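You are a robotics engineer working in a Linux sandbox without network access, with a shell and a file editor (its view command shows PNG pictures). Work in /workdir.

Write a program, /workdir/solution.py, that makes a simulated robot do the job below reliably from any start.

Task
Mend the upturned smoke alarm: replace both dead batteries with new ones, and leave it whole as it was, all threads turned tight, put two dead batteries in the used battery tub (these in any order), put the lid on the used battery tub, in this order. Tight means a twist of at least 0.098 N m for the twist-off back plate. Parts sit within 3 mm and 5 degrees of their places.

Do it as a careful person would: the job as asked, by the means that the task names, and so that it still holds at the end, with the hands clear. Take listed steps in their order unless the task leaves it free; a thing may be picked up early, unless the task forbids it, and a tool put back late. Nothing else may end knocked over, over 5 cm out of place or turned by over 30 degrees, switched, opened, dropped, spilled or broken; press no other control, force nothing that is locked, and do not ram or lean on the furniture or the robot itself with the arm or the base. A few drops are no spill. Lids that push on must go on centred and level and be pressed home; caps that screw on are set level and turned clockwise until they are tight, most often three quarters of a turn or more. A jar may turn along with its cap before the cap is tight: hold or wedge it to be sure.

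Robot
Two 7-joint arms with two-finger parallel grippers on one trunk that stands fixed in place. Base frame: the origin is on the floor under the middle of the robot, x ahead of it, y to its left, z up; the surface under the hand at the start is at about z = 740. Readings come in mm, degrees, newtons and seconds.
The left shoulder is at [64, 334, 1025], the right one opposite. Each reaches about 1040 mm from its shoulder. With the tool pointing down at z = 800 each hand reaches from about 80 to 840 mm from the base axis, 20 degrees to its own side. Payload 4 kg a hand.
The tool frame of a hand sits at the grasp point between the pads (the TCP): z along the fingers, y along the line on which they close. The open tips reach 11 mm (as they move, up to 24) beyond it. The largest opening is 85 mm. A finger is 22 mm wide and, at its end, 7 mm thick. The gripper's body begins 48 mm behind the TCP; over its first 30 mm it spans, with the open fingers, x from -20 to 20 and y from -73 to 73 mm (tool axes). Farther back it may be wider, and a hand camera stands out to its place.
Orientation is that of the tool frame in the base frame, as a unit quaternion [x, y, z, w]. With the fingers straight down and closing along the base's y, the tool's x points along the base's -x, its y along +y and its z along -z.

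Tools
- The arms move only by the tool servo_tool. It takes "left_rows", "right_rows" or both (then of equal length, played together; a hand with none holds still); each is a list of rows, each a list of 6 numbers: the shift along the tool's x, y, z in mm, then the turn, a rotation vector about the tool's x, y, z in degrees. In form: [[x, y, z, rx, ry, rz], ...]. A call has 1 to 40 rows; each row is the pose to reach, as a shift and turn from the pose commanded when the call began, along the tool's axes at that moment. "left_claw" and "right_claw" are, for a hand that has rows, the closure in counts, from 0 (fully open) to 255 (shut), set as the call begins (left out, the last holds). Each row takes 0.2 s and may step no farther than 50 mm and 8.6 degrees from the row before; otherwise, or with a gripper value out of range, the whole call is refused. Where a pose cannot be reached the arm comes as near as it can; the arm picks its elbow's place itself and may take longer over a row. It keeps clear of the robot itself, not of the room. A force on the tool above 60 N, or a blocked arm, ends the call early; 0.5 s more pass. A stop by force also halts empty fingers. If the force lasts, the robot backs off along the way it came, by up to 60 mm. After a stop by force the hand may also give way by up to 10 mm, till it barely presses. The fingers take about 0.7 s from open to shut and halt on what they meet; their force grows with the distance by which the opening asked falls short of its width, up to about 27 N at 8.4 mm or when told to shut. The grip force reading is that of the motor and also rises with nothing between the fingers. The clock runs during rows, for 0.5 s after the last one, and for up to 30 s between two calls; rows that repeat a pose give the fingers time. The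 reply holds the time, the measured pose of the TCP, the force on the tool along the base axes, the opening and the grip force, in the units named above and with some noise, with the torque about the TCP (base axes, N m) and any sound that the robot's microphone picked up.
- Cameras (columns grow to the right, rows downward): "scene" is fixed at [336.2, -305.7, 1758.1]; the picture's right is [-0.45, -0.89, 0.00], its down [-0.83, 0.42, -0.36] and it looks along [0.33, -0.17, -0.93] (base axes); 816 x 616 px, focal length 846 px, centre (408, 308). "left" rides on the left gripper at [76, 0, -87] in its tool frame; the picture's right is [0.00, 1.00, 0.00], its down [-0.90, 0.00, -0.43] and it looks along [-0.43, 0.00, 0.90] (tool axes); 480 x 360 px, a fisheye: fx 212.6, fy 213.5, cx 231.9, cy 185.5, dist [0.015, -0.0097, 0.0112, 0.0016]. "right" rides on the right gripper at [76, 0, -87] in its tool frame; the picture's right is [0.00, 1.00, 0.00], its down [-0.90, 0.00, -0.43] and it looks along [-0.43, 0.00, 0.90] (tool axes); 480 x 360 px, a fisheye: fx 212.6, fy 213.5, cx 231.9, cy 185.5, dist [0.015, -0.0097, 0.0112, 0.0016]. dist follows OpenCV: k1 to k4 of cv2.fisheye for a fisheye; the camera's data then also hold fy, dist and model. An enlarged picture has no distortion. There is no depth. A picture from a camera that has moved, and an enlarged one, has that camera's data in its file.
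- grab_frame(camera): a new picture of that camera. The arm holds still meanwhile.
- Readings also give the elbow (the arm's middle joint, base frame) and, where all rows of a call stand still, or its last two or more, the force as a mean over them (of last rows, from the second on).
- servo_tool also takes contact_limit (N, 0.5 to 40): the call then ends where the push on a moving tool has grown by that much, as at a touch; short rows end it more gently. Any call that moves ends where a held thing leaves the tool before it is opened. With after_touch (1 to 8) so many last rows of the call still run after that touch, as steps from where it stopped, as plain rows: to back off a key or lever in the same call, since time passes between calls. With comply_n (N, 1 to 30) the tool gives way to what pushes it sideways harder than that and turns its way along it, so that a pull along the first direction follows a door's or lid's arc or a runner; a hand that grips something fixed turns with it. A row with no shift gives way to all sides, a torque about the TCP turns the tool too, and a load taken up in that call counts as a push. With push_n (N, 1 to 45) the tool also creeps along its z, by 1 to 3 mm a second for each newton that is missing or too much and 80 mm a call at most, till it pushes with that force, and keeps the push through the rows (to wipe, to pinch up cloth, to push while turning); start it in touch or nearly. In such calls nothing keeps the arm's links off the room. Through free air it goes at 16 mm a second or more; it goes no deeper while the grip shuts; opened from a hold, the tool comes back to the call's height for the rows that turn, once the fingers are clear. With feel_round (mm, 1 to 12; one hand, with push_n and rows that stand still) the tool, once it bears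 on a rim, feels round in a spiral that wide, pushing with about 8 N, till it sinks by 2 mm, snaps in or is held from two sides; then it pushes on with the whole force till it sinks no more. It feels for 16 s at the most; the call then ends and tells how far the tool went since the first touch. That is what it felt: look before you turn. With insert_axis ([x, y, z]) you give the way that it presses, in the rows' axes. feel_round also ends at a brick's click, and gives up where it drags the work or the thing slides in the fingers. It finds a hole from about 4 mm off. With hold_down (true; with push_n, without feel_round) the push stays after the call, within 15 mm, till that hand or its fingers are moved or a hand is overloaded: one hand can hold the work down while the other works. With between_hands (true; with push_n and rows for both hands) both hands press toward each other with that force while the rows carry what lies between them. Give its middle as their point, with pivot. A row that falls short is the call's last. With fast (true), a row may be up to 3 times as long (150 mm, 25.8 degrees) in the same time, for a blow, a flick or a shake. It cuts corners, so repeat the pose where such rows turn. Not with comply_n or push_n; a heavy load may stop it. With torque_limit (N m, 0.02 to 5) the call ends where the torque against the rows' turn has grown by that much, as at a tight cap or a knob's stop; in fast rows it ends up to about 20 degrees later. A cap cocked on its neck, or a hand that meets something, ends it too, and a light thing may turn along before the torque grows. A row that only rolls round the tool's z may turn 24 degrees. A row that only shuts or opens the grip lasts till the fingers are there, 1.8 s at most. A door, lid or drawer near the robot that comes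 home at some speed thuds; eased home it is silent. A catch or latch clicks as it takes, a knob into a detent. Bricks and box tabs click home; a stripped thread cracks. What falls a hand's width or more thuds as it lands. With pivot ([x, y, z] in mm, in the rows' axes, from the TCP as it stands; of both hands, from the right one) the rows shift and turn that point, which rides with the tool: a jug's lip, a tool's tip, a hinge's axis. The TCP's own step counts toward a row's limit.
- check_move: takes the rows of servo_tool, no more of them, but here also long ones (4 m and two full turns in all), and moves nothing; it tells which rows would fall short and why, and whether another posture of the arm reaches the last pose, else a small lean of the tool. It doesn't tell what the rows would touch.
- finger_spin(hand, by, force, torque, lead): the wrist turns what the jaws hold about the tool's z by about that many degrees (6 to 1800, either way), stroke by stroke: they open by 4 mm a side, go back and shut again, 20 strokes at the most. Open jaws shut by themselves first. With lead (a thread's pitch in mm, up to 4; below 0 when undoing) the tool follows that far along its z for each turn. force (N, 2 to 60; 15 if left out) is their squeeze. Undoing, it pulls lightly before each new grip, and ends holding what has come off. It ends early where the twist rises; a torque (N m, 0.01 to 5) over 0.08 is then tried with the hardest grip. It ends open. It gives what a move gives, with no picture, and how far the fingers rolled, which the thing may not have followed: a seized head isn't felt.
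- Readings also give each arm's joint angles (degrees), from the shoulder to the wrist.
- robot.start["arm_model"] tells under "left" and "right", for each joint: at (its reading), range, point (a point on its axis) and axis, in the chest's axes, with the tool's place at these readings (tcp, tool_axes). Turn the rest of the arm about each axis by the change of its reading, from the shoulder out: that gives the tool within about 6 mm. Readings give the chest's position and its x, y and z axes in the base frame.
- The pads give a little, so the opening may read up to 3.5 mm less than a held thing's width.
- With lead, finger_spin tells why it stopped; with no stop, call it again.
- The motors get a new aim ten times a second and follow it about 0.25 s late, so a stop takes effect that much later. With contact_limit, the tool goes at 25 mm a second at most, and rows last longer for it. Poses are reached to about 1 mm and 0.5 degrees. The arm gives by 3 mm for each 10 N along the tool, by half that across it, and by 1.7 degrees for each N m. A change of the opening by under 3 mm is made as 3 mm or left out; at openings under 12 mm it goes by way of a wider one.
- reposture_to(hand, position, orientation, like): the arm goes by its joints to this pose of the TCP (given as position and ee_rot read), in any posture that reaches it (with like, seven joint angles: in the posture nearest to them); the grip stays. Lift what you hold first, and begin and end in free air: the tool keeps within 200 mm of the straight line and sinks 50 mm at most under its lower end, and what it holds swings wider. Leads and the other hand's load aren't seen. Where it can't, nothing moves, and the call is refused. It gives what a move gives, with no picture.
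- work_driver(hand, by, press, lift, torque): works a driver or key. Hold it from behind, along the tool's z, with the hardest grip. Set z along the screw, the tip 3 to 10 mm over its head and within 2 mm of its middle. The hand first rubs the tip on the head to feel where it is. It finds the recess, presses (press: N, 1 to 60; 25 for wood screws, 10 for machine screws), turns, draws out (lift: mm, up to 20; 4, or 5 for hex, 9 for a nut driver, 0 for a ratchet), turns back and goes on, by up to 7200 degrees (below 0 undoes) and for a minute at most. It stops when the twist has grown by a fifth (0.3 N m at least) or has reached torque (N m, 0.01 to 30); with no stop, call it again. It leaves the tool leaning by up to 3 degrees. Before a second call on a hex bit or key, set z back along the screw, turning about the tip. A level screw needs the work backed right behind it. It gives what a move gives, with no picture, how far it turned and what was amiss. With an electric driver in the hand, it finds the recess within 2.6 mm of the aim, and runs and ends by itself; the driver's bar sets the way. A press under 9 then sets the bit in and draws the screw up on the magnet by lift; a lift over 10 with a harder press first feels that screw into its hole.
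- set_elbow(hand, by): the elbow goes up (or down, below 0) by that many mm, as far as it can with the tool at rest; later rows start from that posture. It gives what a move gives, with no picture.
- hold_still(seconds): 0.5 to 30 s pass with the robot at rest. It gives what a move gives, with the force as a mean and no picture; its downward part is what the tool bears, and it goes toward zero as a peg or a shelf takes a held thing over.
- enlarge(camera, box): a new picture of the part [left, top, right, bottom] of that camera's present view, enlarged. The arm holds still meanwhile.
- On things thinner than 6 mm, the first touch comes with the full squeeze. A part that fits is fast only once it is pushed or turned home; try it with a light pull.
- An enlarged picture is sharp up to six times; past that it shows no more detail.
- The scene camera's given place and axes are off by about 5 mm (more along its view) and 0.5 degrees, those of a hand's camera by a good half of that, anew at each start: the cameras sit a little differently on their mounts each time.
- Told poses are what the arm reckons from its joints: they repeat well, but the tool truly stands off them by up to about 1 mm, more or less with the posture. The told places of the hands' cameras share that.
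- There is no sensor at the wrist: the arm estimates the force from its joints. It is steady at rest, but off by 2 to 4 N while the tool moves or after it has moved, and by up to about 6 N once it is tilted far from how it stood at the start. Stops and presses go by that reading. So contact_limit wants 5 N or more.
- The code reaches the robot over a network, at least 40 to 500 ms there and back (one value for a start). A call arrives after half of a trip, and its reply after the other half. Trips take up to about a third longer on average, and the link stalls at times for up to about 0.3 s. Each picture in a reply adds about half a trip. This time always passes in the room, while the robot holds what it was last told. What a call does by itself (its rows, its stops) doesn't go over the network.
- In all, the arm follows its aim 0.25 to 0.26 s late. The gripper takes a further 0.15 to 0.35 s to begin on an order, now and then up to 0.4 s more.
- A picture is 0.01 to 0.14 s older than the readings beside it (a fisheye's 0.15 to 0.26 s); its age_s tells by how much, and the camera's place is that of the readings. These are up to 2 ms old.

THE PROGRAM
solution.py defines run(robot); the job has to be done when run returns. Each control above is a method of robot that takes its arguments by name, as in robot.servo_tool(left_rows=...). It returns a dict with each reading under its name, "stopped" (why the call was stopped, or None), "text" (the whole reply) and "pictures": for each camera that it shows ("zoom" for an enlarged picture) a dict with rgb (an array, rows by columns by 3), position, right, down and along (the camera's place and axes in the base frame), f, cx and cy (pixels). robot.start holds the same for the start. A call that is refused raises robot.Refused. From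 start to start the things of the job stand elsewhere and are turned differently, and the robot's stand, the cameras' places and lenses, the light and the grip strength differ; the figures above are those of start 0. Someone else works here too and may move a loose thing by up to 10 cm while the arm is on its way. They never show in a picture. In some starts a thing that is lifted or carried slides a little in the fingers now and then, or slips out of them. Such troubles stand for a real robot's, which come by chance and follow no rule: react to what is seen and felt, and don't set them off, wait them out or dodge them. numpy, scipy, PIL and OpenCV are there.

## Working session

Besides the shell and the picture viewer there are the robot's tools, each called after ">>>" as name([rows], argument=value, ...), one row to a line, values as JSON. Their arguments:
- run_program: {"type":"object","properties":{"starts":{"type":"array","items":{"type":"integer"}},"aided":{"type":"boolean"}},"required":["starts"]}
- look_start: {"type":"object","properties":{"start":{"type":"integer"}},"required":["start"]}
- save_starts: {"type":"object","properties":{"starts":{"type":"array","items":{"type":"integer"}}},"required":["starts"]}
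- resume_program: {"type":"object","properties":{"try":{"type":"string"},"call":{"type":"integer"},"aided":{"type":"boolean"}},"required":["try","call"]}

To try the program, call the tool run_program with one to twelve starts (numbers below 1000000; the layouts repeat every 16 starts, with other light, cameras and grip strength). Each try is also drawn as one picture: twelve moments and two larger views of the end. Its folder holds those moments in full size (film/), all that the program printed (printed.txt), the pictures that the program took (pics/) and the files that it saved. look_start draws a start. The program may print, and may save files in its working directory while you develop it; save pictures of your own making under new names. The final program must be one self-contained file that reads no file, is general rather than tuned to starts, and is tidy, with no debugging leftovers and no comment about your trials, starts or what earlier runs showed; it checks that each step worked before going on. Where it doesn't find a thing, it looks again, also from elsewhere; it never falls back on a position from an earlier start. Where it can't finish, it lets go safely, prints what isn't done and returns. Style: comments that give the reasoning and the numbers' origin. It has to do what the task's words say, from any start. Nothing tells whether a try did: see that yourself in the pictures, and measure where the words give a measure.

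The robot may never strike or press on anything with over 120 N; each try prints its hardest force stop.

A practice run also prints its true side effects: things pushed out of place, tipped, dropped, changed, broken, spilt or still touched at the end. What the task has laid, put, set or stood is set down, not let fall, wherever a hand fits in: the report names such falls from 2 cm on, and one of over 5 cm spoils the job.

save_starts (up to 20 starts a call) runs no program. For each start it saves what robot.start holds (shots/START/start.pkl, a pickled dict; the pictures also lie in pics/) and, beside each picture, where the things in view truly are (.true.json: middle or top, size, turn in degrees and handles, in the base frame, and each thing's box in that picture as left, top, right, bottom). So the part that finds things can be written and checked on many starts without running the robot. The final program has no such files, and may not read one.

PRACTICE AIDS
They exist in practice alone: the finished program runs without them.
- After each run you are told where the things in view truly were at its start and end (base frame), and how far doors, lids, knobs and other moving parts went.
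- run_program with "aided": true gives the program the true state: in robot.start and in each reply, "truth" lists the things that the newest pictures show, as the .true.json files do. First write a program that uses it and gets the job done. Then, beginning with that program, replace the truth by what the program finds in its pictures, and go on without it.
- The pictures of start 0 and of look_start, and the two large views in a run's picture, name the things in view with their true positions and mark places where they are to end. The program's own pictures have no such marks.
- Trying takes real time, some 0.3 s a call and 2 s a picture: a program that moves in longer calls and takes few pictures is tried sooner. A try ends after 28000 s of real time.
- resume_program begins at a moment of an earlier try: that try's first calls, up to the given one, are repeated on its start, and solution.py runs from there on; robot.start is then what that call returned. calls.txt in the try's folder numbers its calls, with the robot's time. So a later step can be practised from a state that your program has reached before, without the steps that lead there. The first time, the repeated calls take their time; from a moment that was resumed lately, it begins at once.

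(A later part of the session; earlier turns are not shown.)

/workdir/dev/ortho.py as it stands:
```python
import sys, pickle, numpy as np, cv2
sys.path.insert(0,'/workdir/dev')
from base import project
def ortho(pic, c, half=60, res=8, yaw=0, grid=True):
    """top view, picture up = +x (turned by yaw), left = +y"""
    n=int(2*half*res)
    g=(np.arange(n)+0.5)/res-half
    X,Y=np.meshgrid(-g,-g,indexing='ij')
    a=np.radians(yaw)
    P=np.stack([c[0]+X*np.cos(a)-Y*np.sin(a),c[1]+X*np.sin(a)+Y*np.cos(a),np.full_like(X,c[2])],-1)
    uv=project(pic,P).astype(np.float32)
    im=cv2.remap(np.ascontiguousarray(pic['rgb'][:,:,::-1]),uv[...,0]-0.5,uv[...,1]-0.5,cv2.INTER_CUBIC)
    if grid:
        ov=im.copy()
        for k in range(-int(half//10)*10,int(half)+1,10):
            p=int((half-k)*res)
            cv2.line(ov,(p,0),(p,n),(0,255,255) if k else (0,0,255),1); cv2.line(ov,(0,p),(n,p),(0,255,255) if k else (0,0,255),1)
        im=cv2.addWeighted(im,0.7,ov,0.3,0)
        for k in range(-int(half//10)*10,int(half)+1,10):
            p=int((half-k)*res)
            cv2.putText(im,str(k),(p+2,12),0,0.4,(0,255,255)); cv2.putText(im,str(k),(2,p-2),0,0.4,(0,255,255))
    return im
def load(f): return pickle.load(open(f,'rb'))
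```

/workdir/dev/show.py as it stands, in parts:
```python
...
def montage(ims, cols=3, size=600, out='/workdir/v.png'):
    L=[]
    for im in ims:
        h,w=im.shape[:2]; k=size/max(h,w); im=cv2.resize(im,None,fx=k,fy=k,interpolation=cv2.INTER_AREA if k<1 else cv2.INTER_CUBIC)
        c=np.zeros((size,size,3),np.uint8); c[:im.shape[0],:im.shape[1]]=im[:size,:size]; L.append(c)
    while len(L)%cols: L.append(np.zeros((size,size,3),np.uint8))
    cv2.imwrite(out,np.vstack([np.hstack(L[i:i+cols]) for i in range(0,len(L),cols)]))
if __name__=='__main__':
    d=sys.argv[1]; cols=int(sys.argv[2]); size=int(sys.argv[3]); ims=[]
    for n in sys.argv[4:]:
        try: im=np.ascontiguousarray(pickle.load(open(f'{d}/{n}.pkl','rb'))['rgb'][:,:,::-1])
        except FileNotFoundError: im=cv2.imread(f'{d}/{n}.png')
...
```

>>> run_program(starts=[40,41,42,43,44,45,46,47], aided=true)

```text
start 40: the program ran to its end; ended at 46 s after 36 calls; force stops 0; side effects: none; picture: runs/017_start40/film.png
truly, at the start (base frame, mm): fresh battery middle [527.0, -602.0, 751.0], turned -100.0 degrees; fresh battery middle [575.0, -610.0, 751.0], turned 80.0 degrees; twist-off back plate middle [650.0, -420.0, 795.0], turned -90.0 degrees; dead battery middle [664.0, -421.0, 783.0], turned -90.0 degrees; used battery tub top [538.0, -235.0, 744.0], turned 165.0 degrees; used battery tub middle [538.0, -235.0, 758.0], turned 165.0 degrees; white terminal plug middle [546.0, 11.0, 756.0], turned -90.0 degrees; orange terminal plug middle [546.0, -41.0, 756.0], turned -90.0 degrees; blue terminal plug middle [546.0, 63.0, 756.0], turned -90.0 degrees; yellow terminal plug middle [546.0, -93.0, 756.0], turned -90.0 degrees; grey relay middle [604.0, 11.0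, 758.0], turned -90.0 degrees; red fuse carrier middle [604.0, -41.0, 756.0], turned -90.0 degrees; grey relay middle [604.0, 63.0, 758.0], turned -90.0 degrees; red fuse carrier middle [604.0, -93.0, 756.0], turned -90.0 degrees; small clear tray middle [551.0, -606.0, 746.0], turned -100.0 degrees; dark parts holder middle [645.0, -15.0, 748.0], turned -90.0 degrees
truly, at the end (base frame, mm): fresh battery middle [527.0, -602.0, 751.0], turned -100.0 degrees; fresh battery middle [575.0, -610.0, 751.0], turned 80.0 degrees; twist-off back plate middle [650.0, -420.0, 795.0], turned -90.0 degrees; dead battery middle [664.0, -421.0, 783.0], turned -90.0 degrees; used battery tub top [538.0, -235.0, 744.0], turned 165.0 degrees; used battery tub middle [538.0, -235.0, 758.0], turned 165.0 degrees; small clear tray middle [551.0, -606.0, 746.0], turned -100.0 degrees; upturned smoke alarm middle [650.0, -420.0, 771.0], turned -90.0 degrees; blue terminal plug middle [546.0, 63.0, 756.0], turned -90.0 degrees; white terminal plug middle [546.0, 11.0, 756.0], turned -90.0 degrees; battery leaflet middle [864.0, -412.0, 873.0], turned -91.0 degrees; orange terminal plug middle [546.0, -41.0, 756.0], turned -90.0 degrees; grey relay middle [604.0, 63.0, 758.0], turned -90.0 degrees; grey relay middle [604.0, 11.0, 758.0], turned -90.0 degrees; yellow terminal plug middle [546.0, -93.0, 756.0], turned -90.0 degrees; red fuse carrier middle [604.0, -41.0, 756.0], turned -90.0 degrees
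upturned smo [([650.0, -420.0], -90.0)] used battery [([538.0, -235.0], 165.0)] green tub li [([668.0, -246.0], -70.0)] fresh batter [([527.0, -602.0], -100.0), ([575.0, -610.0], 80.0)]

start 41: the program ran to its end; ended at 56 s after 36 calls; force stops 0; side effects: none; picture: runs/017_start41/film.png
truly, at the start (base frame, mm): fresh battery middle [601.0, -551.0, 751.0], turned -121.0 degrees; fresh battery middle [642.0, -576.0, 751.0], turned 59.0 degrees; twist-off back plate middle [650.0, -420.0, 795.0], turned -90.0 degrees; dead battery middle [665.0, -421.0, 783.0], turned -90.0 degrees; used battery tub top [587.0, -230.0, 744.0], turned -167.0 degrees; used battery tub middle [587.0, -230.0, 758.0], turned -167.0 degrees; orange terminal plug middle [546.0, -41.0, 756.0], turned -90.0 degrees; yellow terminal plug middle [546.0, -93.0, 756.0], turned -90.0 degrees; white terminal plug middle [546.0, 11.0, 756.0], turned -90.0 degrees; blue terminal plug middle [546.0, 63.0, 756.0], turned -90.0 degrees; red fuse carrier middle [604.0, -41.0, 756.0], turned -90.0 degrees; red fuse carrier middle [604.0, -93.0, 756.0], turned -90.0 degrees; grey relay middle [604.0, 11.0, 758.0], turned -90.0 degrees; grey relay middle [604.0, 63.0, 758.0], turned -90.0 degrees; dark parts holder middle [645.0, -15.0, 748.0], turned -90.0 degrees; brass thumb nut middle [662.0, -41.0, 753.0], turned -90.0 degrees
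truly, at the end (base frame, mm): fresh battery middle [601.0, -551.0, 751.0], turned -121.0 degrees; fresh battery middle [642.0, -576.0, 751.0], turned 59.0 degrees; twist-off back plate middle [650.0, -420.0, 795.0], turned -90.0 degrees; dead battery middle [636.0, -421.0, 783.0], turned -90.0 degrees; dead battery middle [665.0, -421.0, 783.0], turned -90.0 degrees; used battery tub middle [587.0, -230.0, 758.0], turned -167.0 degrees; small clear tray middle [622.0, -564.0, 746.0], turned -121.0 degrees; upturned smoke alarm middle [650.0, -420.0, 771.0], turned -90.0 degrees; battery leaflet middle [894.0, -368.0, 873.0], turned -86.0 degrees; green tub lid middle [720.0, -275.0, 745.0], turned -66.0 degrees; blue terminal plug middle [546.0, 63.0, 756.0], turned -90.0 degrees; white terminal plug middle [546.0, 11.0, 756.0], turned -90.0 degrees; orange terminal plug middle [546.0, -41.0, 756.0], turned -90.0 degrees; grey relay middle [604.0, 63.0, 758.0], turned -90.0 degrees; grey relay middle [604.0, 11.0, 758.0], turned -90.0 degrees; yellow terminal plug middle [546.0, -93.0, 756.0], turned -90.0 degrees
upturned smo [([650.0, -420.0], -90.0)] used battery [([587.0, -230.0], -167.0)] green tub li [([720.0, -275.0], -66.0)] fresh batter [([601.0, -551.0], -121.0), ([642.0, -576.0], 59.0)]

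start 42: the program ran to its end; ended at 69 s after 37 calls; force stops 0; side effects: none; picture: runs/017_start42/film.png
truly, at the start (base frame, mm): fresh battery middle [629.0, -619.0, 751.0], turned -70.0 degrees; fresh battery middle [674.0, -602.0, 751.0], turned 110.0 degrees; twist-off back plate middle [650.0, -470.0, 795.0], turned -90.0 degrees; dead battery middle [664.0, -471.0, 783.0], turned -90.0 degrees; used battery tub top [521.0, -656.0, 744.0], turned -81.0 degrees; used battery tub middle [521.0, -656.0, 758.0], turned -81.0 degrees; orange terminal plug middle [546.0, -91.0, 756.0], turned -90.0 degrees; white terminal plug middle [546.0, -39.0, 756.0], turned -90.0 degrees; yellow terminal plug middle [546.0, -143.0, 756.0], turned -90.0 degrees; blue terminal plug middle [546.0, 13.0, 756.0], turned -90.0 degrees; grey relay middle [604.0, -39.0, 758.0], turned -90.0 degrees; red fuse carrier middle [604.0, -91.0, 756.0], turned -90.0 degrees; grey relay middle [604.0, 13.0, 758.0], turned -90.0 degrees; red fuse carrier middle [604.0, -143.0, 756.0], turned -90.0 degrees; dark parts holder middle [645.0, -65.0, 748.0], turned -90.0 degrees; brass thumb nut middle [662.0, -91.0, 753.0], turned -90.0 degrees
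truly, at the end (base frame, mm): fresh battery middle [629.0, -619.0, 751.0], turned -70.0 degrees; fresh battery middle [674.0, -602.0, 751.0], turned 110.0 degrees; twist-off back plate middle [650.0, -470.0, 795.0], turned -90.0 degrees; dead battery middle [635.0, -471.0, 783.0], turned -90.0 degrees; dead battery middle [664.0, -471.0, 783.0], turned -90.0 degrees; used battery tub top [464.0, -647.0, 744.0], turned -79.0 degrees; used battery tub middle [464.0, -647.0, 758.0], turned -79.0 degrees; small clear tray middle [652.0, -611.0, 746.0], turned -70.0 degrees; upturned smoke alarm middle [650.0, -470.0, 771.0], turned -90.0 degrees; battery leaflet middle [884.0, -497.0, 873.0], turned -84.0 degrees; green tub lid middle [692.0, -343.0, 745.0], turned -86.0 degrees; blue terminal plug middle [546.0, 13.0, 756.0], turned -90.0 degrees; white terminal plug middle [546.0, -39.0, 756.0], turned -90.0 degrees; grey relay middle [604.0, 13.0, 758.0], turned -90.0 degrees; orange terminal plug middle [546.0, -91.0, 756.0], turned -90.0 degrees; grey relay middle [604.0, -39.0, 758.0], turned -90.0 degrees
upturned smo [([650.0, -470.0], -90.0)] used battery [([521.0, -656.0], -81.0)] green tub li [([692.0, -343.0], -86.0)] fresh batter [([629.0, -619.0], -70.0), ([674.0, -602.0], 110.0)]

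start 43: the program ran to its end; ended at 43 s after 36 calls; force stops 0; side effects: none; picture: runs/017_start43/film.png
truly, at the start (base frame, mm): fresh battery middle [637.0, -639.0, 751.0], turned -61.0 degrees; fresh battery middle [679.0, -616.0, 751.0], turned 119.0 degrees; twist-off back plate middle [650.0, -420.0, 795.0], turned -90.0 degrees; used battery tub top [389.0, -260.0, 744.0], turned -139.0 degrees; used battery tub middle [389.0, -260.0, 758.0], turned -139.0 degrees; yellow terminal plug middle [546.0, -93.0, 756.0], turned -90.0 degrees; orange terminal plug middle [546.0, -41.0, 756.0], turned -90.0 degrees; white terminal plug middle [546.0, 11.0, 756.0], turned -90.0 degrees; red fuse carrier middle [604.0, -93.0, 756.0], turned -90.0 degrees; red fuse carrier middle [604.0, -41.0, 756.0], turned -90.0 degrees; blue terminal plug middle [546.0, 63.0, 756.0], turned -90.0 degrees; grey relay middle [604.0, 11.0, 758.0], turned -90.0 degrees; grey relay middle [604.0, 63.0, 758.0], turned -90.0 degrees; wing nut middle [662.0, -93.0, 755.0], turned -90.0 degrees; brass thumb nut middle [662.0, -41.0, 753.0], turned -90.0 degrees; dark parts holder middle [645.0, -15.0, 748.0], turned -90.0 degrees
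truly, at the end (base frame, mm): fresh battery middle [637.0, -639.0, 751.0], turned -61.0 degrees; fresh battery middle [679.0, -616.0, 751.0], turned 119.0 degrees; twist-off back plate middle [650.0, -420.0, 795.0], turned -90.0 degrees; dead battery middle [665.0, -421.0, 783.0], turned -90.0 degrees; used battery tub top [389.0, -260.0, 744.0], turned -139.0 degrees; used battery tub middle [389.0, -260.0, 758.0], turned -139.0 degrees; small clear tray middle [658.0, -628.0, 746.0], turned -61.0 degrees; upturned smoke alarm middle [650.0, -420.0, 771.0], turned -90.0 degrees; battery leaflet middle [907.0, -385.0, 873.0], turned -92.0 degrees; blue terminal plug middle [546.0, 63.0, 756.0], turned -90.0 degrees; white terminal plug middle [546.0, 11.0, 756.0], turned -90.0 degrees; green tub lid middle [591.0, -292.0, 745.0], turned -89.0 degrees; orange terminal plug middle [546.0, -41.0, 756.0], turned -90.0 degrees; grey relay middle [604.0, 63.0, 758.0], turned -90.0 degrees; grey relay middle [604.0, 11.0, 758.0], turned -90.0 degrees; yellow terminal plug middle [546.0, -93.0, 756.0], turned -90.0 degrees
upturned smo [([650.0, -420.0], -90.0)] used battery [([389.0, -260.0], -139.0)] green tub li [([591.0, -292.0], -89.0)] fresh batter [([637.0, -639.0], -61.0), ([679.0, -616.0], 119.0)]

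start 44: the program ran to its end; ended at 43 s after 36 calls; force stops 0; side effects: none; picture: runs/017_start44/film.png
truly, at the start (base frame, mm): fresh battery middle [513.0, -544.0, 751.0], turned -95.0 degrees; fresh battery middle [561.0, -548.0, 751.0], turned 85.0 degrees; twist-off back plate middle [650.0, -420.0, 795.0], turned -90.0 degrees; dead battery middle [664.0, -421.0, 783.0], turned -90.0 degrees; used battery tub top [407.0, -392.0, 744.0], turned -16.0 degrees; used battery tub middle [407.0, -392.0, 758.0], turned -16.0 degrees; small clear tray middle [537.0, -546.0, 746.0], turned -95.0 degrees; white terminal plug middle [546.0, 11.0, 756.0], turned -90.0 degrees; orange terminal plug middle [546.0, -41.0, 756.0], turned -90.0 degrees; blue terminal plug middle [546.0, 63.0, 756.0], turned -90.0 degrees; yellow terminal plug middle [546.0, -93.0, 756.0], turned -90.0 degrees; upturned smoke alarm middle [650.0, -420.0, 771.0], turned -90.0 degrees; grey relay middle [604.0, 11.0, 758.0], turned -90.0 degrees; red fuse carrier middle [604.0, -41.0, 756.0], turned -90.0 degrees; grey relay middle [604.0, 63.0, 758.0], turned -90.0 degrees; red fuse carrier middle [604.0, -93.0, 756.0], turned -90.0 degrees
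truly, at the end (base frame, mm): fresh battery middle [513.0, -544.0, 751.0], turned -95.0 degrees; fresh battery middle [561.0, -548.0, 751.0], turned 85.0 degrees; twist-off back plate middle [650.0, -420.0, 795.0], turned -90.0 degrees; dead battery middle [664.0, -421.0, 783.0], turned -90.0 degrees; used battery tub top [407.0, -392.0, 744.0], turned -16.0 degrees; used battery tub middle [407.0, -392.0, 758.0], turned -16.0 degrees; small clear tray middle [537.0, -546.0, 746.0], turned -95.0 degrees; upturned smoke alarm middle [650.0, -420.0, 771.0], turned -90.0 degrees; green tub lid middle [570.0, -278.0, 745.0], turned -66.0 degrees; battery leaflet middle [868.0, -437.0, 873.0], turned -93.0 degrees; blue terminal plug middle [546.0, 63.0, 756.0], turned -90.0 degrees; white terminal plug middle [546.0, 11.0, 756.0], turned -90.0 degrees; orange terminal plug middle [546.0, -41.0, 756.0], turned -90.0 degrees; grey relay middle [604.0, 63.0, 758.0], turned -90.0 degrees; grey relay middle [604.0, 11.0, 758.0], turned -90.0 degrees; yellow terminal plug middle [546.0, -93.0, 756.0], turned -90.0 degrees
upturned smo [([650.0, -420.0], -90.0)] used battery [([407.0, -392.0], -16.0)] green tub li [([570.0, -278.0], -66.0)] fresh batter [([513.0, -544.0], -95.0), ([561.0, -548.0], 85.0)]

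start 45: the program ran to its end; ended at 51 s after 37 calls; force stops 0; side effects: none; picture: runs/017_start45/film.png
truly, at the start (base frame, mm): fresh battery middle [655.0, -555.0, 751.0], turned -90.0 degrees; fresh battery middle [703.0, -554.0, 751.0], turned 90.0 degrees; twist-off back plate middle [650.0, -420.0, 795.0], turned -90.0 degrees; dead battery middle [665.0, -421.0, 783.0], turned -90.0 degrees; used battery tub top [573.0, -236.0, 744.0], turned 62.0 degrees; used battery tub middle [573.0, -236.0, 758.0], turned 62.0 degrees; orange terminal plug middle [546.0, -41.0, 756.0], turned -90.0 degrees; white terminal plug middle [546.0, 11.0, 756.0], turned -90.0 degrees; yellow terminal plug middle [546.0, -93.0, 756.0], turned -90.0 degrees; blue terminal plug middle [546.0, 63.0, 756.0], turned -90.0 degrees; red fuse carrier middle [604.0, -41.0, 756.0], turned -90.0 degrees; grey relay middle [604.0, 11.0, 758.0], turned -90.0 degrees; red fuse carrier middle [604.0, -93.0, 756.0], turned -90.0 degrees; grey relay middle [604.0, 63.0, 758.0], turned -90.0 degrees; dark parts holder middle [645.0, -15.0, 748.0], turned -90.0 degrees; brass thumb nut middle [662.0, -41.0, 753.0], turned -90.0 degrees
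truly, at the end (base frame, mm): fresh battery middle [655.0, -555.0, 751.0], turned -90.0 degrees; fresh battery middle [703.0, -554.0, 751.0], turned 90.0 degrees; twist-off back plate middle [650.0, -420.0, 795.0], turned -90.0 degrees; dead battery middle [636.0, -421.0, 783.0], turned -90.0 degrees; dead battery middle [665.0, -421.0, 783.0], turned -90.0 degrees; used battery tub top [573.0, -236.0, 744.0], turned 62.0 degrees; used battery tub middle [573.0, -236.0, 758.0], turned 62.0 degrees; small clear tray middle [679.0, -554.0, 746.0], turned -90.0 degrees; upturned smoke alarm middle [650.0, -420.0, 771.0], turned -90.0 degrees; battery leaflet middle [890.0, -510.0, 873.0], turned -89.0 degrees; blue terminal plug middle [546.0, 63.0, 756.0], turned -90.0 degrees; green tub lid middle [710.0, -235.0, 745.0], turned -98.0 degrees; white terminal plug middle [546.0, 11.0, 756.0], turned -90.0 degrees; orange terminal plug middle [546.0, -41.0, 756.0], turned -90.0 degrees; grey relay middle [604.0, 63.0, 758.0], turned -90.0 degrees; grey relay middle [604.0, 11.0, 758.0], turned -90.0 degrees
upturned smo [([650.0, -420.0], -90.0)] used battery [([573.0, -236.0], 62.0)] green tub li [([710.0, -235.0], -98.0)] fresh batter [([655.0, -555.0], -90.0), ([703.0, -554.0], 90.0)]

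start 46: the program ran to its end; ended at 52 s after 37 calls; force stops 0; side effects: none; picture: runs/017_start46/film.png
truly, at the start (base frame, mm): fresh battery middle [550.0, -503.0, 751.0], turned -114.0 degrees; fresh battery middle [593.0, -523.0, 751.0], turned 66.0 degrees; twist-off back plate middle [700.0, -420.0, 795.0], turned -90.0 degrees; dead battery middle [715.0, -421.0, 783.0], turned -90.0 degrees; used battery tub top [540.0, -256.0, 744.0], turned 78.0 degrees; used battery tub middle [540.0, -256.0, 758.0], turned 78.0 degrees; orange terminal plug middle [596.0, -41.0, 756.0], turned -90.0 degrees; white terminal plug middle [596.0, 11.0, 756.0], turned -90.0 degrees; yellow terminal plug middle [596.0, -93.0, 756.0], turned -90.0 degrees; blue terminal plug middle [596.0, 63.0, 756.0], turned -90.0 degrees; grey relay middle [654.0, 11.0, 758.0], turned -90.0 degrees; red fuse carrier middle [654.0, -41.0, 756.0], turned -90.0 degrees; red fuse carrier middle [654.0, -93.0, 756.0], turned -90.0 degrees; grey relay middle [654.0, 63.0, 758.0], turned -90.0 degrees; brass thumb nut middle [712.0, -41.0, 753.0], turned -90.0 degrees; brass thumb nut middle [712.0, 11.0, 753.0], turned -90.0 degrees
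truly, at the end (base frame, mm): fresh battery middle [550.0, -503.0, 751.0], turned -114.0 degrees; fresh battery middle [593.0, -523.0, 751.0], turned 66.0 degrees; twist-off back plate middle [700.0, -420.0, 795.0], turned -90.0 degrees; dead battery middle [715.0, -421.0, 783.0], turned -90.0 degrees; used battery tub top [540.0, -256.0, 744.0], turned 78.0 degrees; used battery tub middle [540.0, -256.0, 758.0], turned 78.0 degrees; small clear tray middle [571.0, -513.0, 746.0], turned -114.0 degrees; upturned smoke alarm middle [700.0, -420.0, 771.0], turned -90.0 degrees; green tub lid middle [689.0, -239.0, 745.0], turned -75.0 degrees; blue terminal plug middle [596.0, 63.0, 756.0], turned -90.0 degrees; white terminal plug middle [596.0, 11.0, 756.0], turned -90.0 degrees; orange terminal plug middle [596.0, -41.0, 756.0], turned -90.0 degrees; grey relay middle [654.0, 63.0, 758.0], turned -90.0 degrees; grey relay middle [654.0, 11.0, 758.0], turned -90.0 degrees; yellow terminal plug middle [596.0, -93.0, 756.0], turned -90.0 degrees; red fuse carrier middle [654.0, -41.0, 756.0], turned -90.0 degrees
upturned smo [([700.0, -420.0], -90.0)] used battery [([540.0, -256.0], 78.0)] green tub li [([689.0, -239.0], -75.0)] fresh batter [([550.0, -503.0], -114.0), ([593.0, -523.0], 66.0)]

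start 47: the program ran to its end; ended at 49 s after 36 calls; force stops 0; side effects: none; picture: runs/017_start47/film.png
truly, at the start (base frame, mm): fresh battery middle [558.0, -598.0, 751.0], turned -53.0 degrees; fresh battery middle [596.0, -570.0, 751.0], turned 127.0 degrees; twist-off back plate middle [650.0, -420.0, 795.0], turned -90.0 degrees; used battery tub top [500.0, -338.0, 744.0], turned 48.0 degrees; used battery tub middle [500.0, -338.0, 758.0], turned 48.0 degrees; small clear tray middle [577.0, -584.0, 746.0], turned -53.0 degrees; upturned smoke alarm middle [650.0, -420.0, 771.0], turned -90.0 degrees; orange terminal plug middle [546.0, -41.0, 756.0], turned -90.0 degrees; yellow terminal plug middle [546.0, -93.0, 756.0], turned -90.0 degrees; white terminal plug middle [546.0, 11.0, 756.0], turned -90.0 degrees; blue terminal plug middle [546.0, 63.0, 756.0], turned -90.0 degrees; red fuse carrier middle [604.0, -41.0, 756.0], turned -90.0 degrees; grey relay middle [604.0, 11.0, 758.0], turned -90.0 degrees; red fuse carrier middle [604.0, -93.0, 756.0], turned -90.0 degrees; grey relay middle [604.0, 63.0, 758.0], turned -90.0 degrees; dark parts holder middle [645.0, -15.0, 748.0], turned -90.0 degrees
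truly, at the end (base frame, mm): fresh battery middle [558.0, -598.0, 751.0], turned -53.0 degrees; fresh battery middle [596.0, -570.0, 751.0], turned 127.0 degrees; twist-off back plate middle [650.0, -420.0, 795.0], turned -90.0 degrees; dead battery middle [665.0, -421.0, 783.0], turned -90.0 degrees; used battery tub top [500.0, -338.0, 744.0], turned 48.0 degrees; used battery tub middle [500.0, -338.0, 758.0], turned 48.0 degrees; small clear tray middle [577.0, -584.0, 746.0], turned -53.0 degrees; upturned smoke alarm middle [650.0, -420.0, 771.0], turned -90.0 degrees; battery leaflet middle [914.0, -483.0, 873.0], turned -92.0 degrees; blue terminal plug middle [546.0, 63.0, 756.0], turned -90.0 degrees; white terminal plug middle [546.0, 11.0, 756.0], turned -90.0 degrees; orange terminal plug middle [546.0, -41.0, 756.0], turned -90.0 degrees; green tub lid middle [656.0, -226.0, 745.0], turned -70.0 degrees; grey relay middle [604.0, 63.0, 758.0], turned -90.0 degrees; grey relay middle [604.0, 11.0, 758.0], turned -90.0 degrees; yellow terminal plug middle [546.0, -93.0, 756.0], turned -90.0 degrees
upturned smo [([650.0, -420.0], -90.0)] used battery [([500.0, -338.0], 48.0)] green tub li [([656.0, -226.0], -70.0)] fresh batter [([558.0, -598.0], -53.0), ([596.0, -570.0], 127.0)]
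```

```bash
cd /workdir; cat > /tmp/a.py <<'EOF'
import sys, glob; sys.path.insert(0,'/workdir/dev')
from ortho import *; from show import montage
ims=[]
for s in range(32,48):
    d=glob.glob(f'runs/01[67]_start{s}')[0]
    acc=0; W=0
    for n in ('sv00','sv01','sv10','sv11'):
        p=load(f'{d}/{n}.pkl')
        im=ortho(p,[600,-420,750],330,1,0,False).astype(float)
        h,w=p['rgb'].shape[:2]
        q=dict(p); wy=np.minimum(np.arange(h),np.arange(h)[::-1]); wx=np.minimum(np.arange(w),np.arange(w)[::-1])
        wt=np.minimum.outer(wy,wx).astype(np.float32)/240
        wt[p['rgb'].max(2)<45]*=0.3
        q['rgb']=np.dstack([wt]*3); wt=np.maximum(ortho(q,[600,-420,750],330,1,0,False),0)**6+1e-20
        acc=acc+im*wt; W=W+wt
    im=(acc/W).astype(np.uint8); cv2.putText(im,str(s),(5,25),0,0.8,(0,255,255),2); ims.append(im)
montage(ims,4,490)
EOF
python3 /tmp/a.py
```

```text
(no output)
```

View /workdir/v.png

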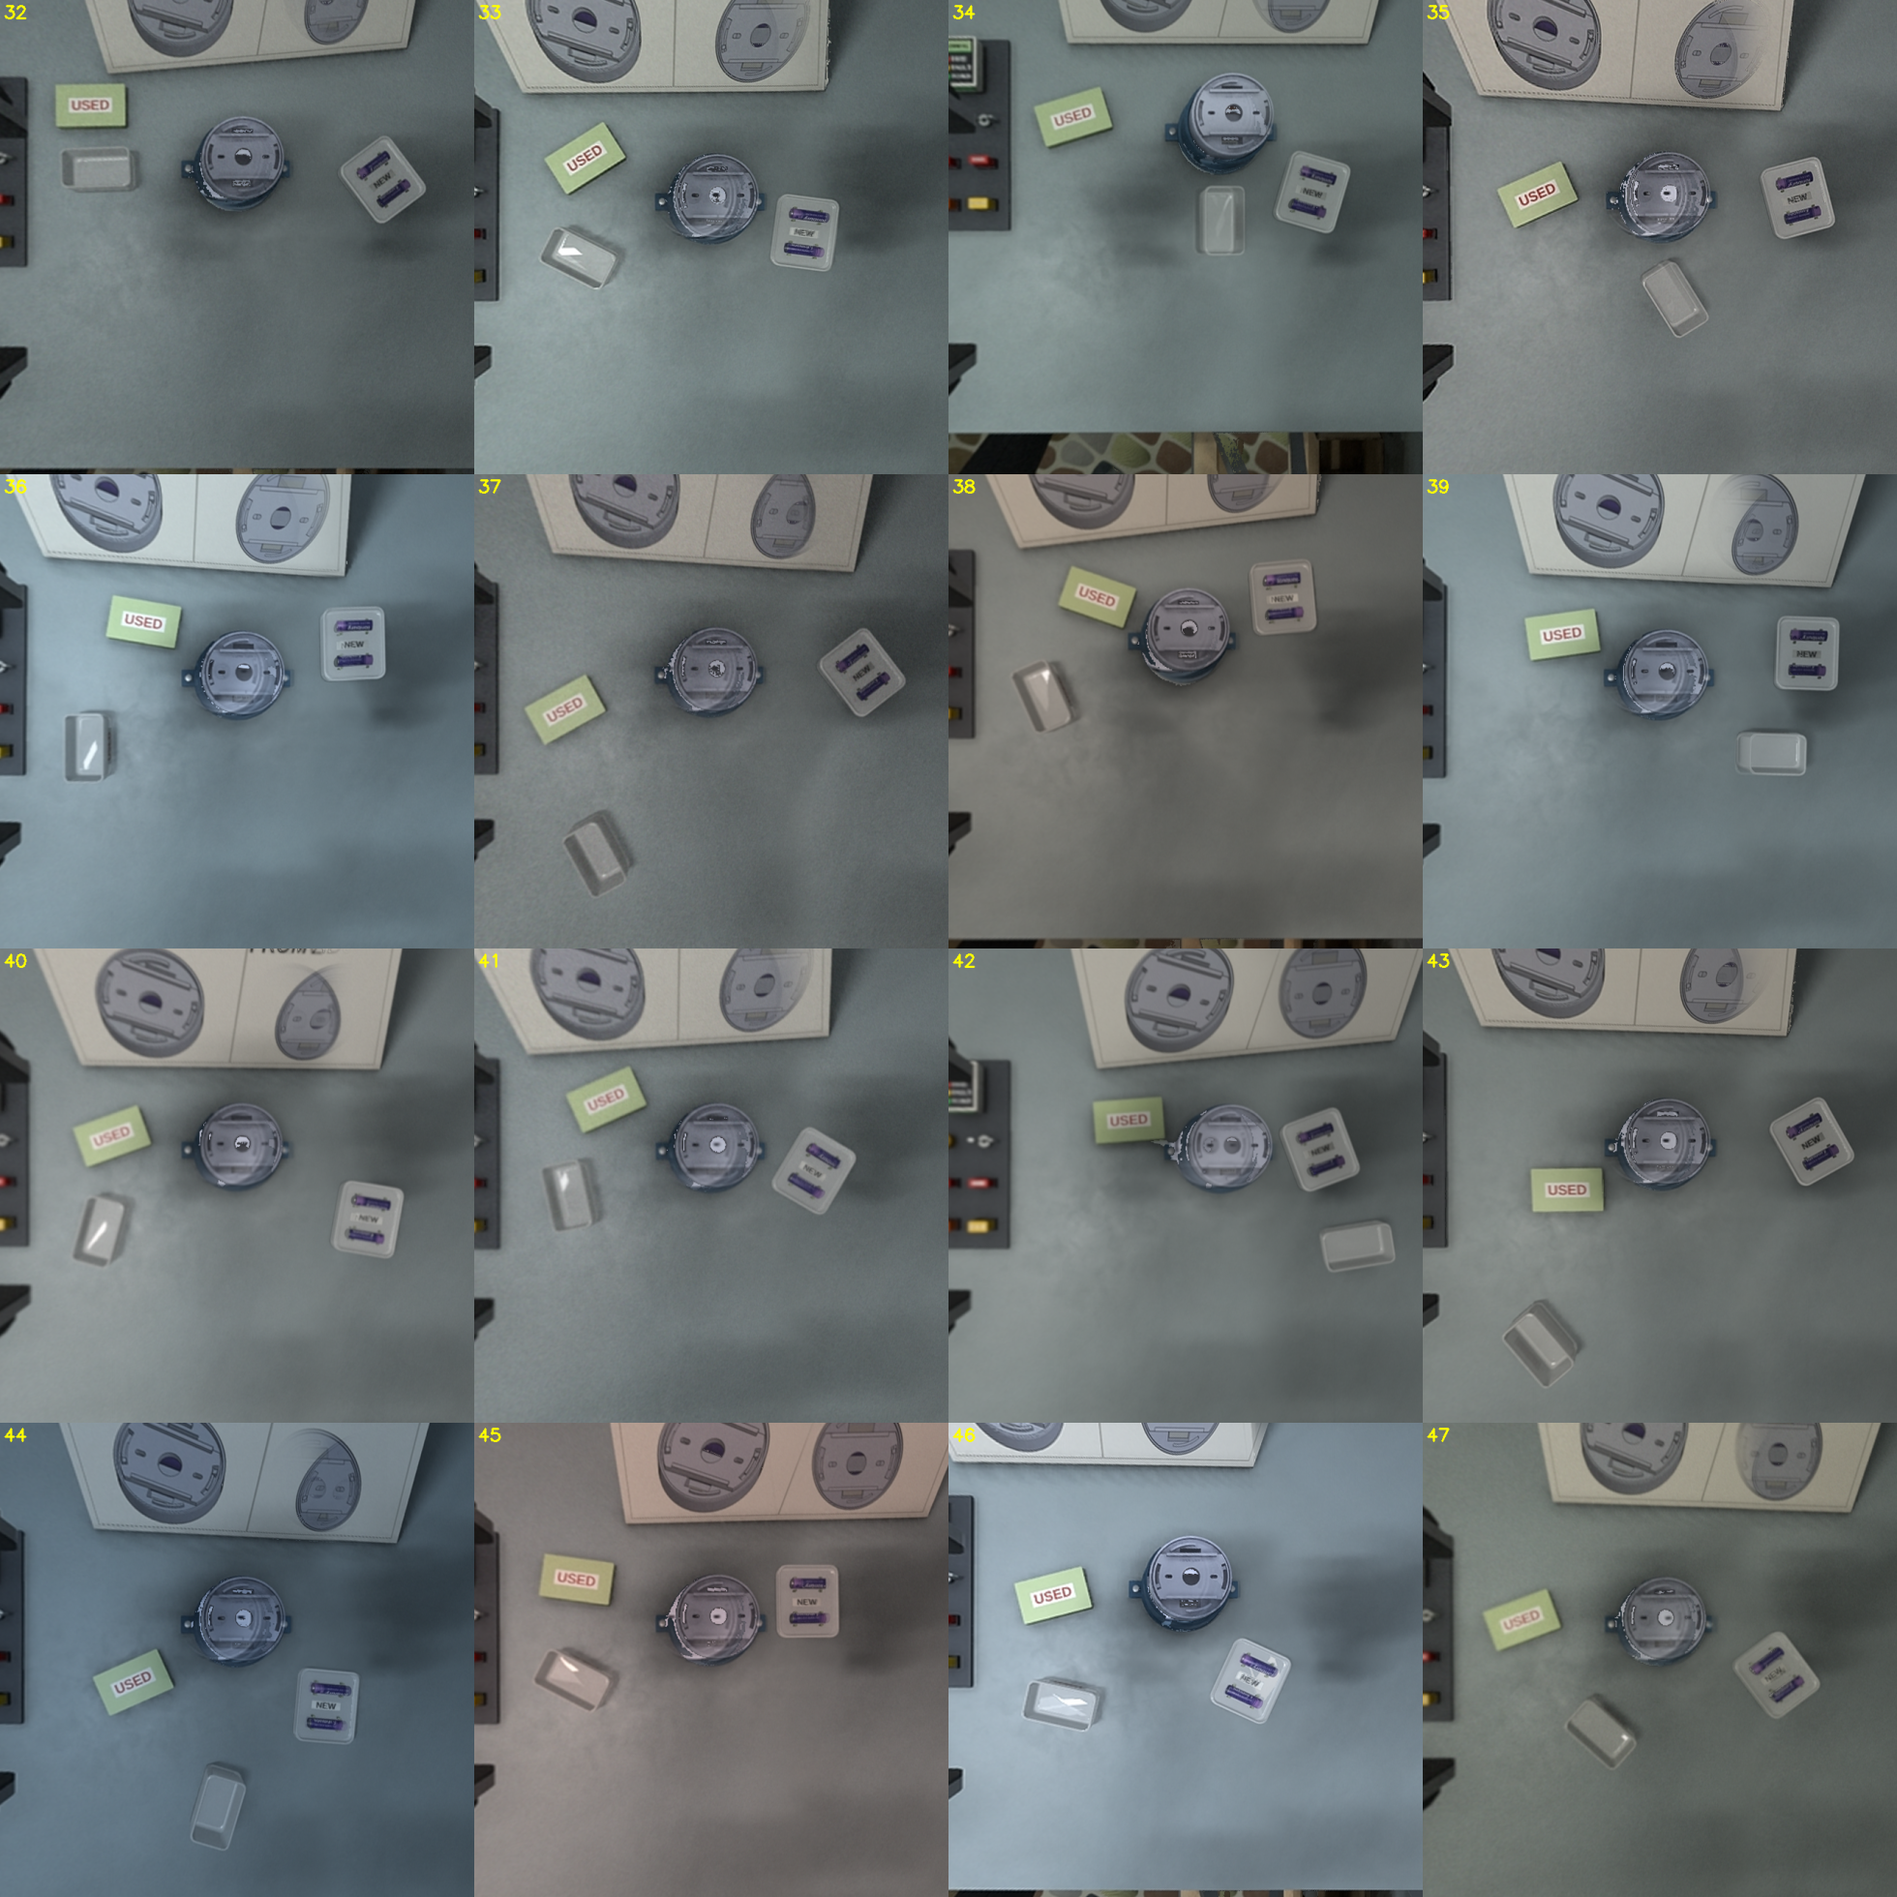

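```bash
cd /workdir; cat > dev/all.py <<'EOF'
import sys, glob; sys.path.insert(0,'/workdir/dev')
from ortho import *; from show import montage
def D(s): return glob.glob(f'/workdir/runs/01[67]_start{s}')[0]
if __name__=='__main__':
    ims=[]
    for s in range(32,48):
        im=np.ascontiguousarray(load(f'{D(s)}/{sys.argv[1]}.pkl')['rgb'][:,:,::-1]); cv2.putText(im,str(s),(5,25),0,0.8,(0,255,255),2); ims.append(im)
    montage(ims,4,480)
EOF
python3 dev/all.py tub00
```

```text
(no output)
```

View /workdir/v.png

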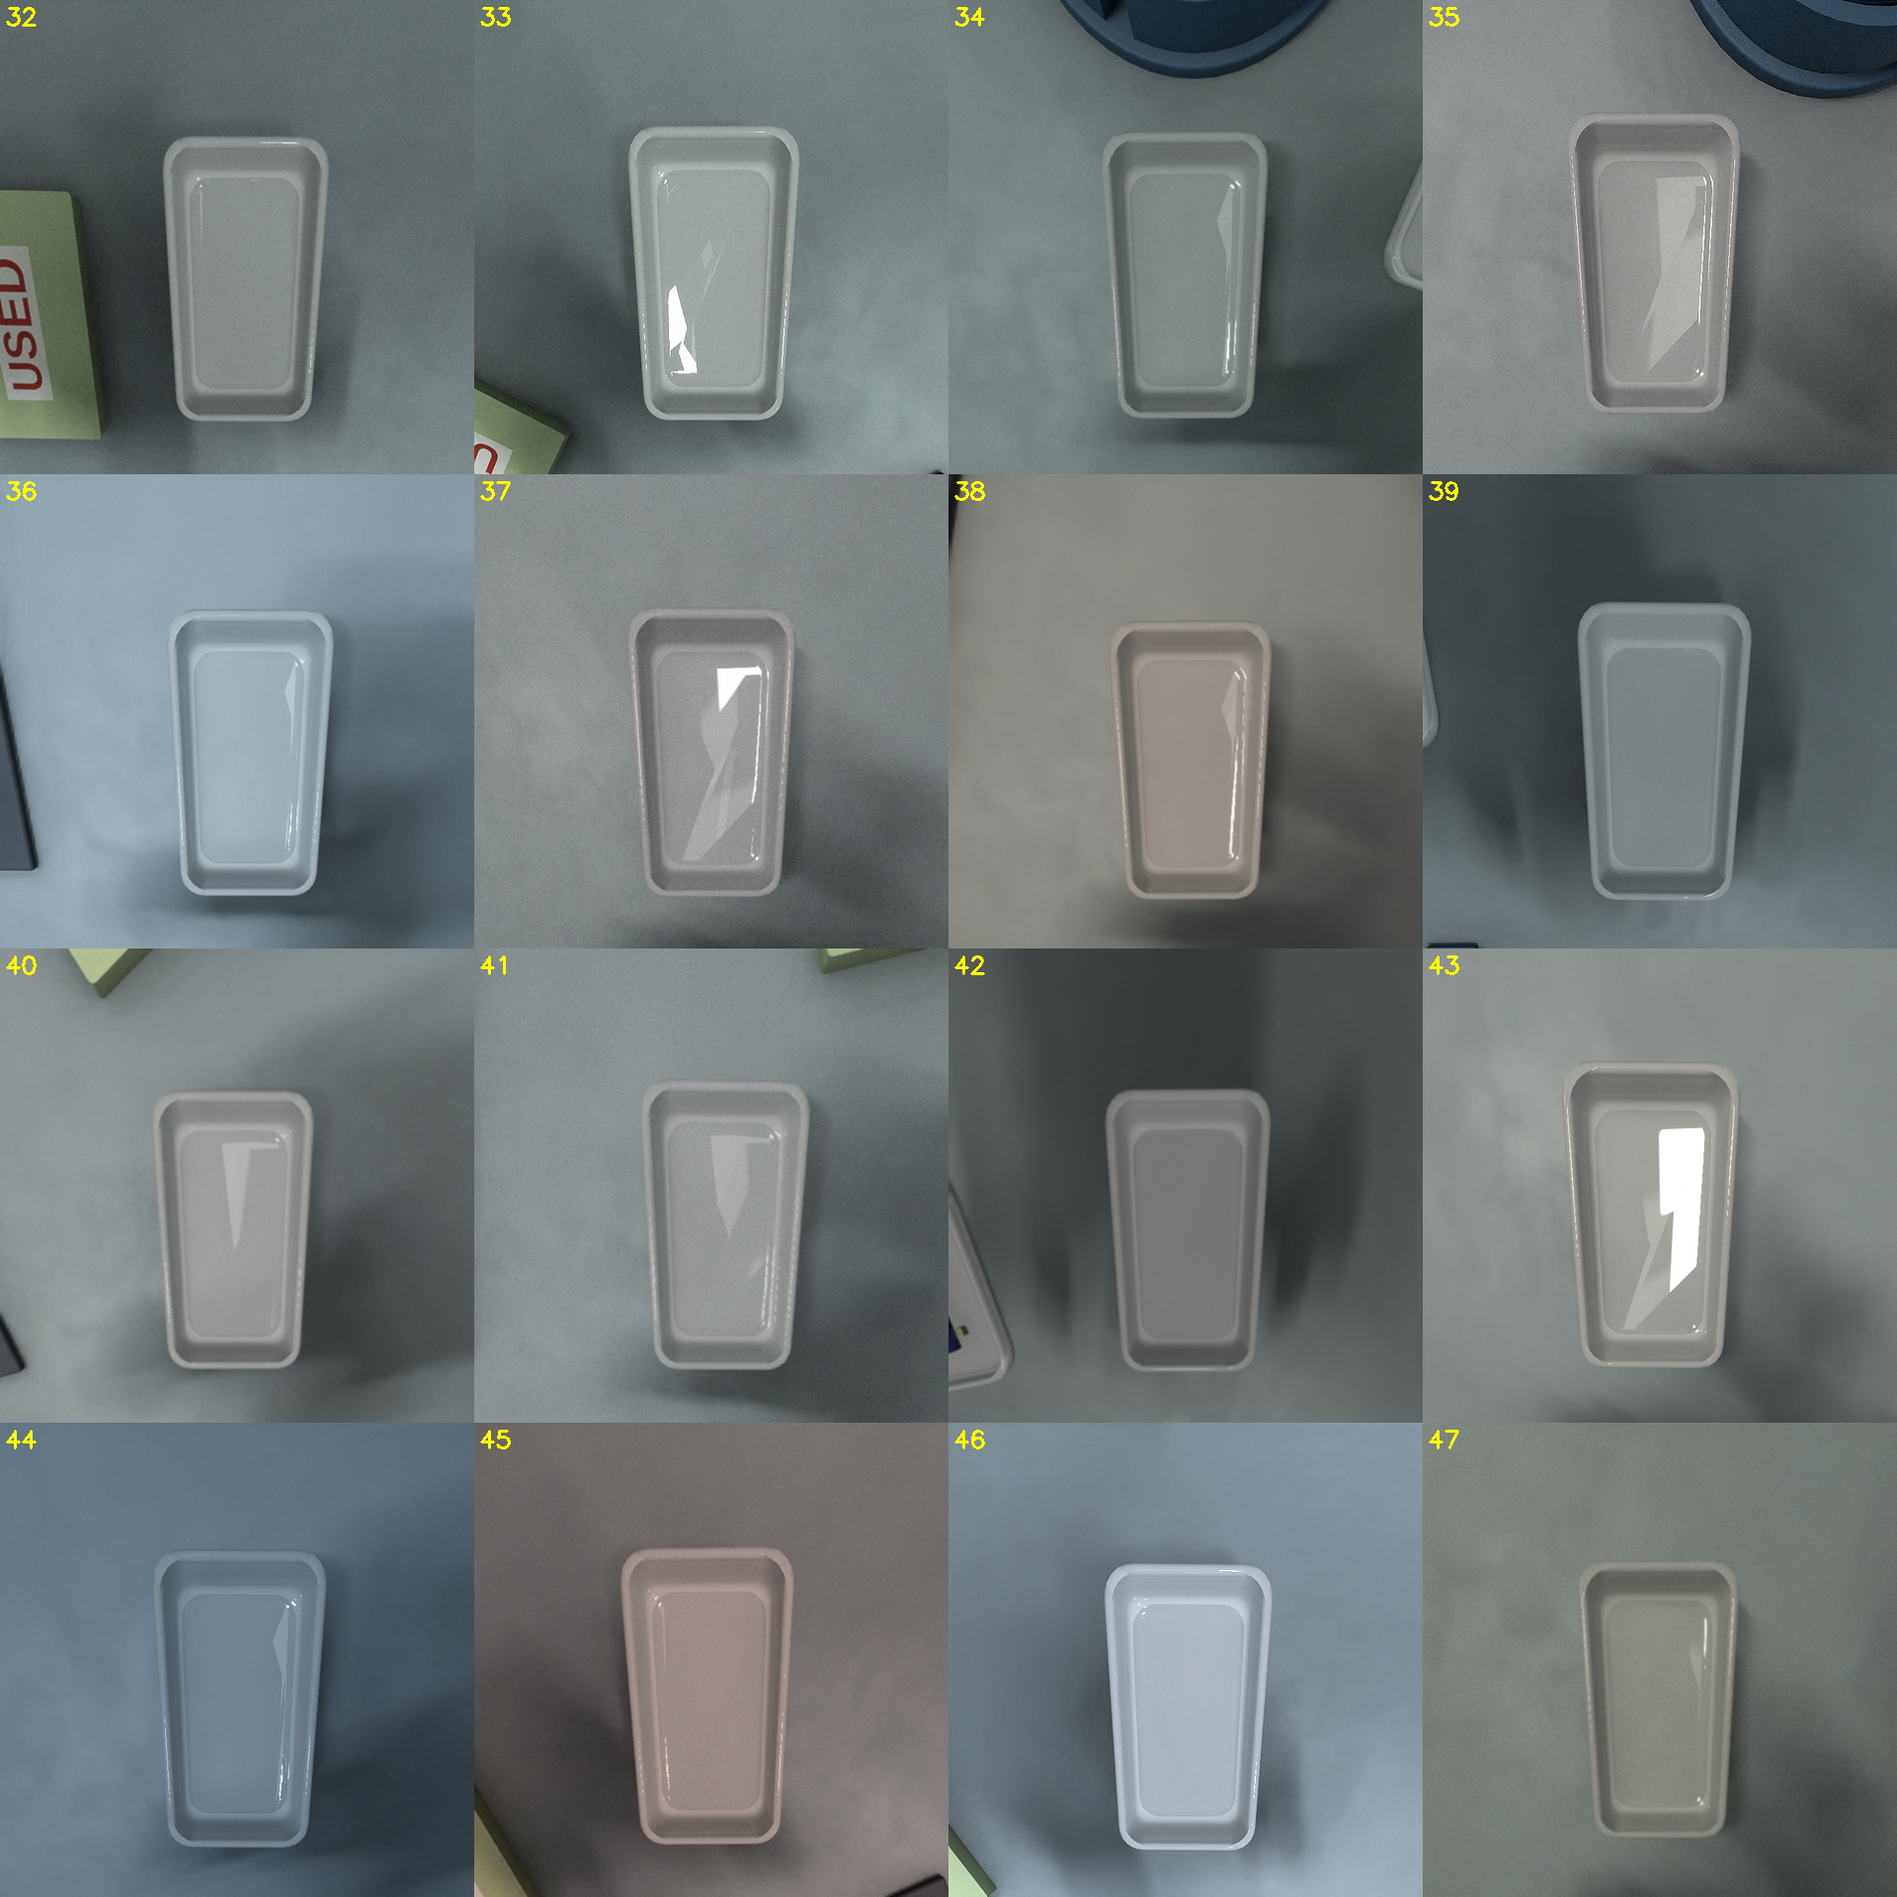

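```bash
cd /workdir; cat > /tmp/a.py <<'EOF'
import sys; sys.path.insert(0,'/workdir/dev')
from all import *
ims=[]
for s in (33,38,44,45):
    for n in ('cal0','cal1','cal2','cal3'):
        ims.append(np.ascontiguousarray(load(f'{D(s)}/{n}.pkl')['rgb'][:,:,::-1]))
for s in (33,38,44,45):
    for n in ('cell00','cell11'):
        ims.append(np.ascontiguousarray(load(f'{D(s)}/{n}.pkl')['rgb'][:,:,::-1]))
montage(ims,6,330)
p=load(f'{D(33)}/cal0.pkl'); print({k:v for k,v in p.items() if k not in('rgb','truth')}); p=load(f'{D(33)}/raw0.pkl'); print({k:v for k,v in p.items() if k not in('rgb','truth')})
EOF
python3 /tmp/a.py
```

```text
{'position': array([ 573.7, -420.2,  937.3]), 'right': array([-0.,  1., -0.]), 'down': array([0.9 , 0.  , 0.43]), 'along': array([ 0.43, -0.  , -0.9 ]), 'f': 617.9, 'cx': 239.4, 'cy': 207.1, 'age_s': 0.178, 'tcp': array([ 649.6, -420.2,  850.6]), 'R': array([[-1.,  0.,  0.],
       [ 0.,  1., -0.],
       [-0., -0., -1.]]), 'opening': 85.3}
{'position': array([ 600.3, -557.3, 1086.7]), 'right': array([-1., -0., -0.]), 'down': array([-0.  ,  0.9 ,  0.43]), 'along': array([ 0.  ,  0.43, -0.9 ]), 'f': 212.6, 'cx': 231.9, 'cy': 185.5, 'fy': 213.5, 'dist': array([ 0.01, -0.01,  0.01,  0.  ]), 'model': 'fisheye', 'age_s': 0.173, 'tcp': array([ 600.2, -480.4, 1000.2]), 'R': array([[ 0., -1.,  0.],
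       [-1., -0.,  0.],
       [ 0., -0., -1.]]), 'opening': 85.3}
```

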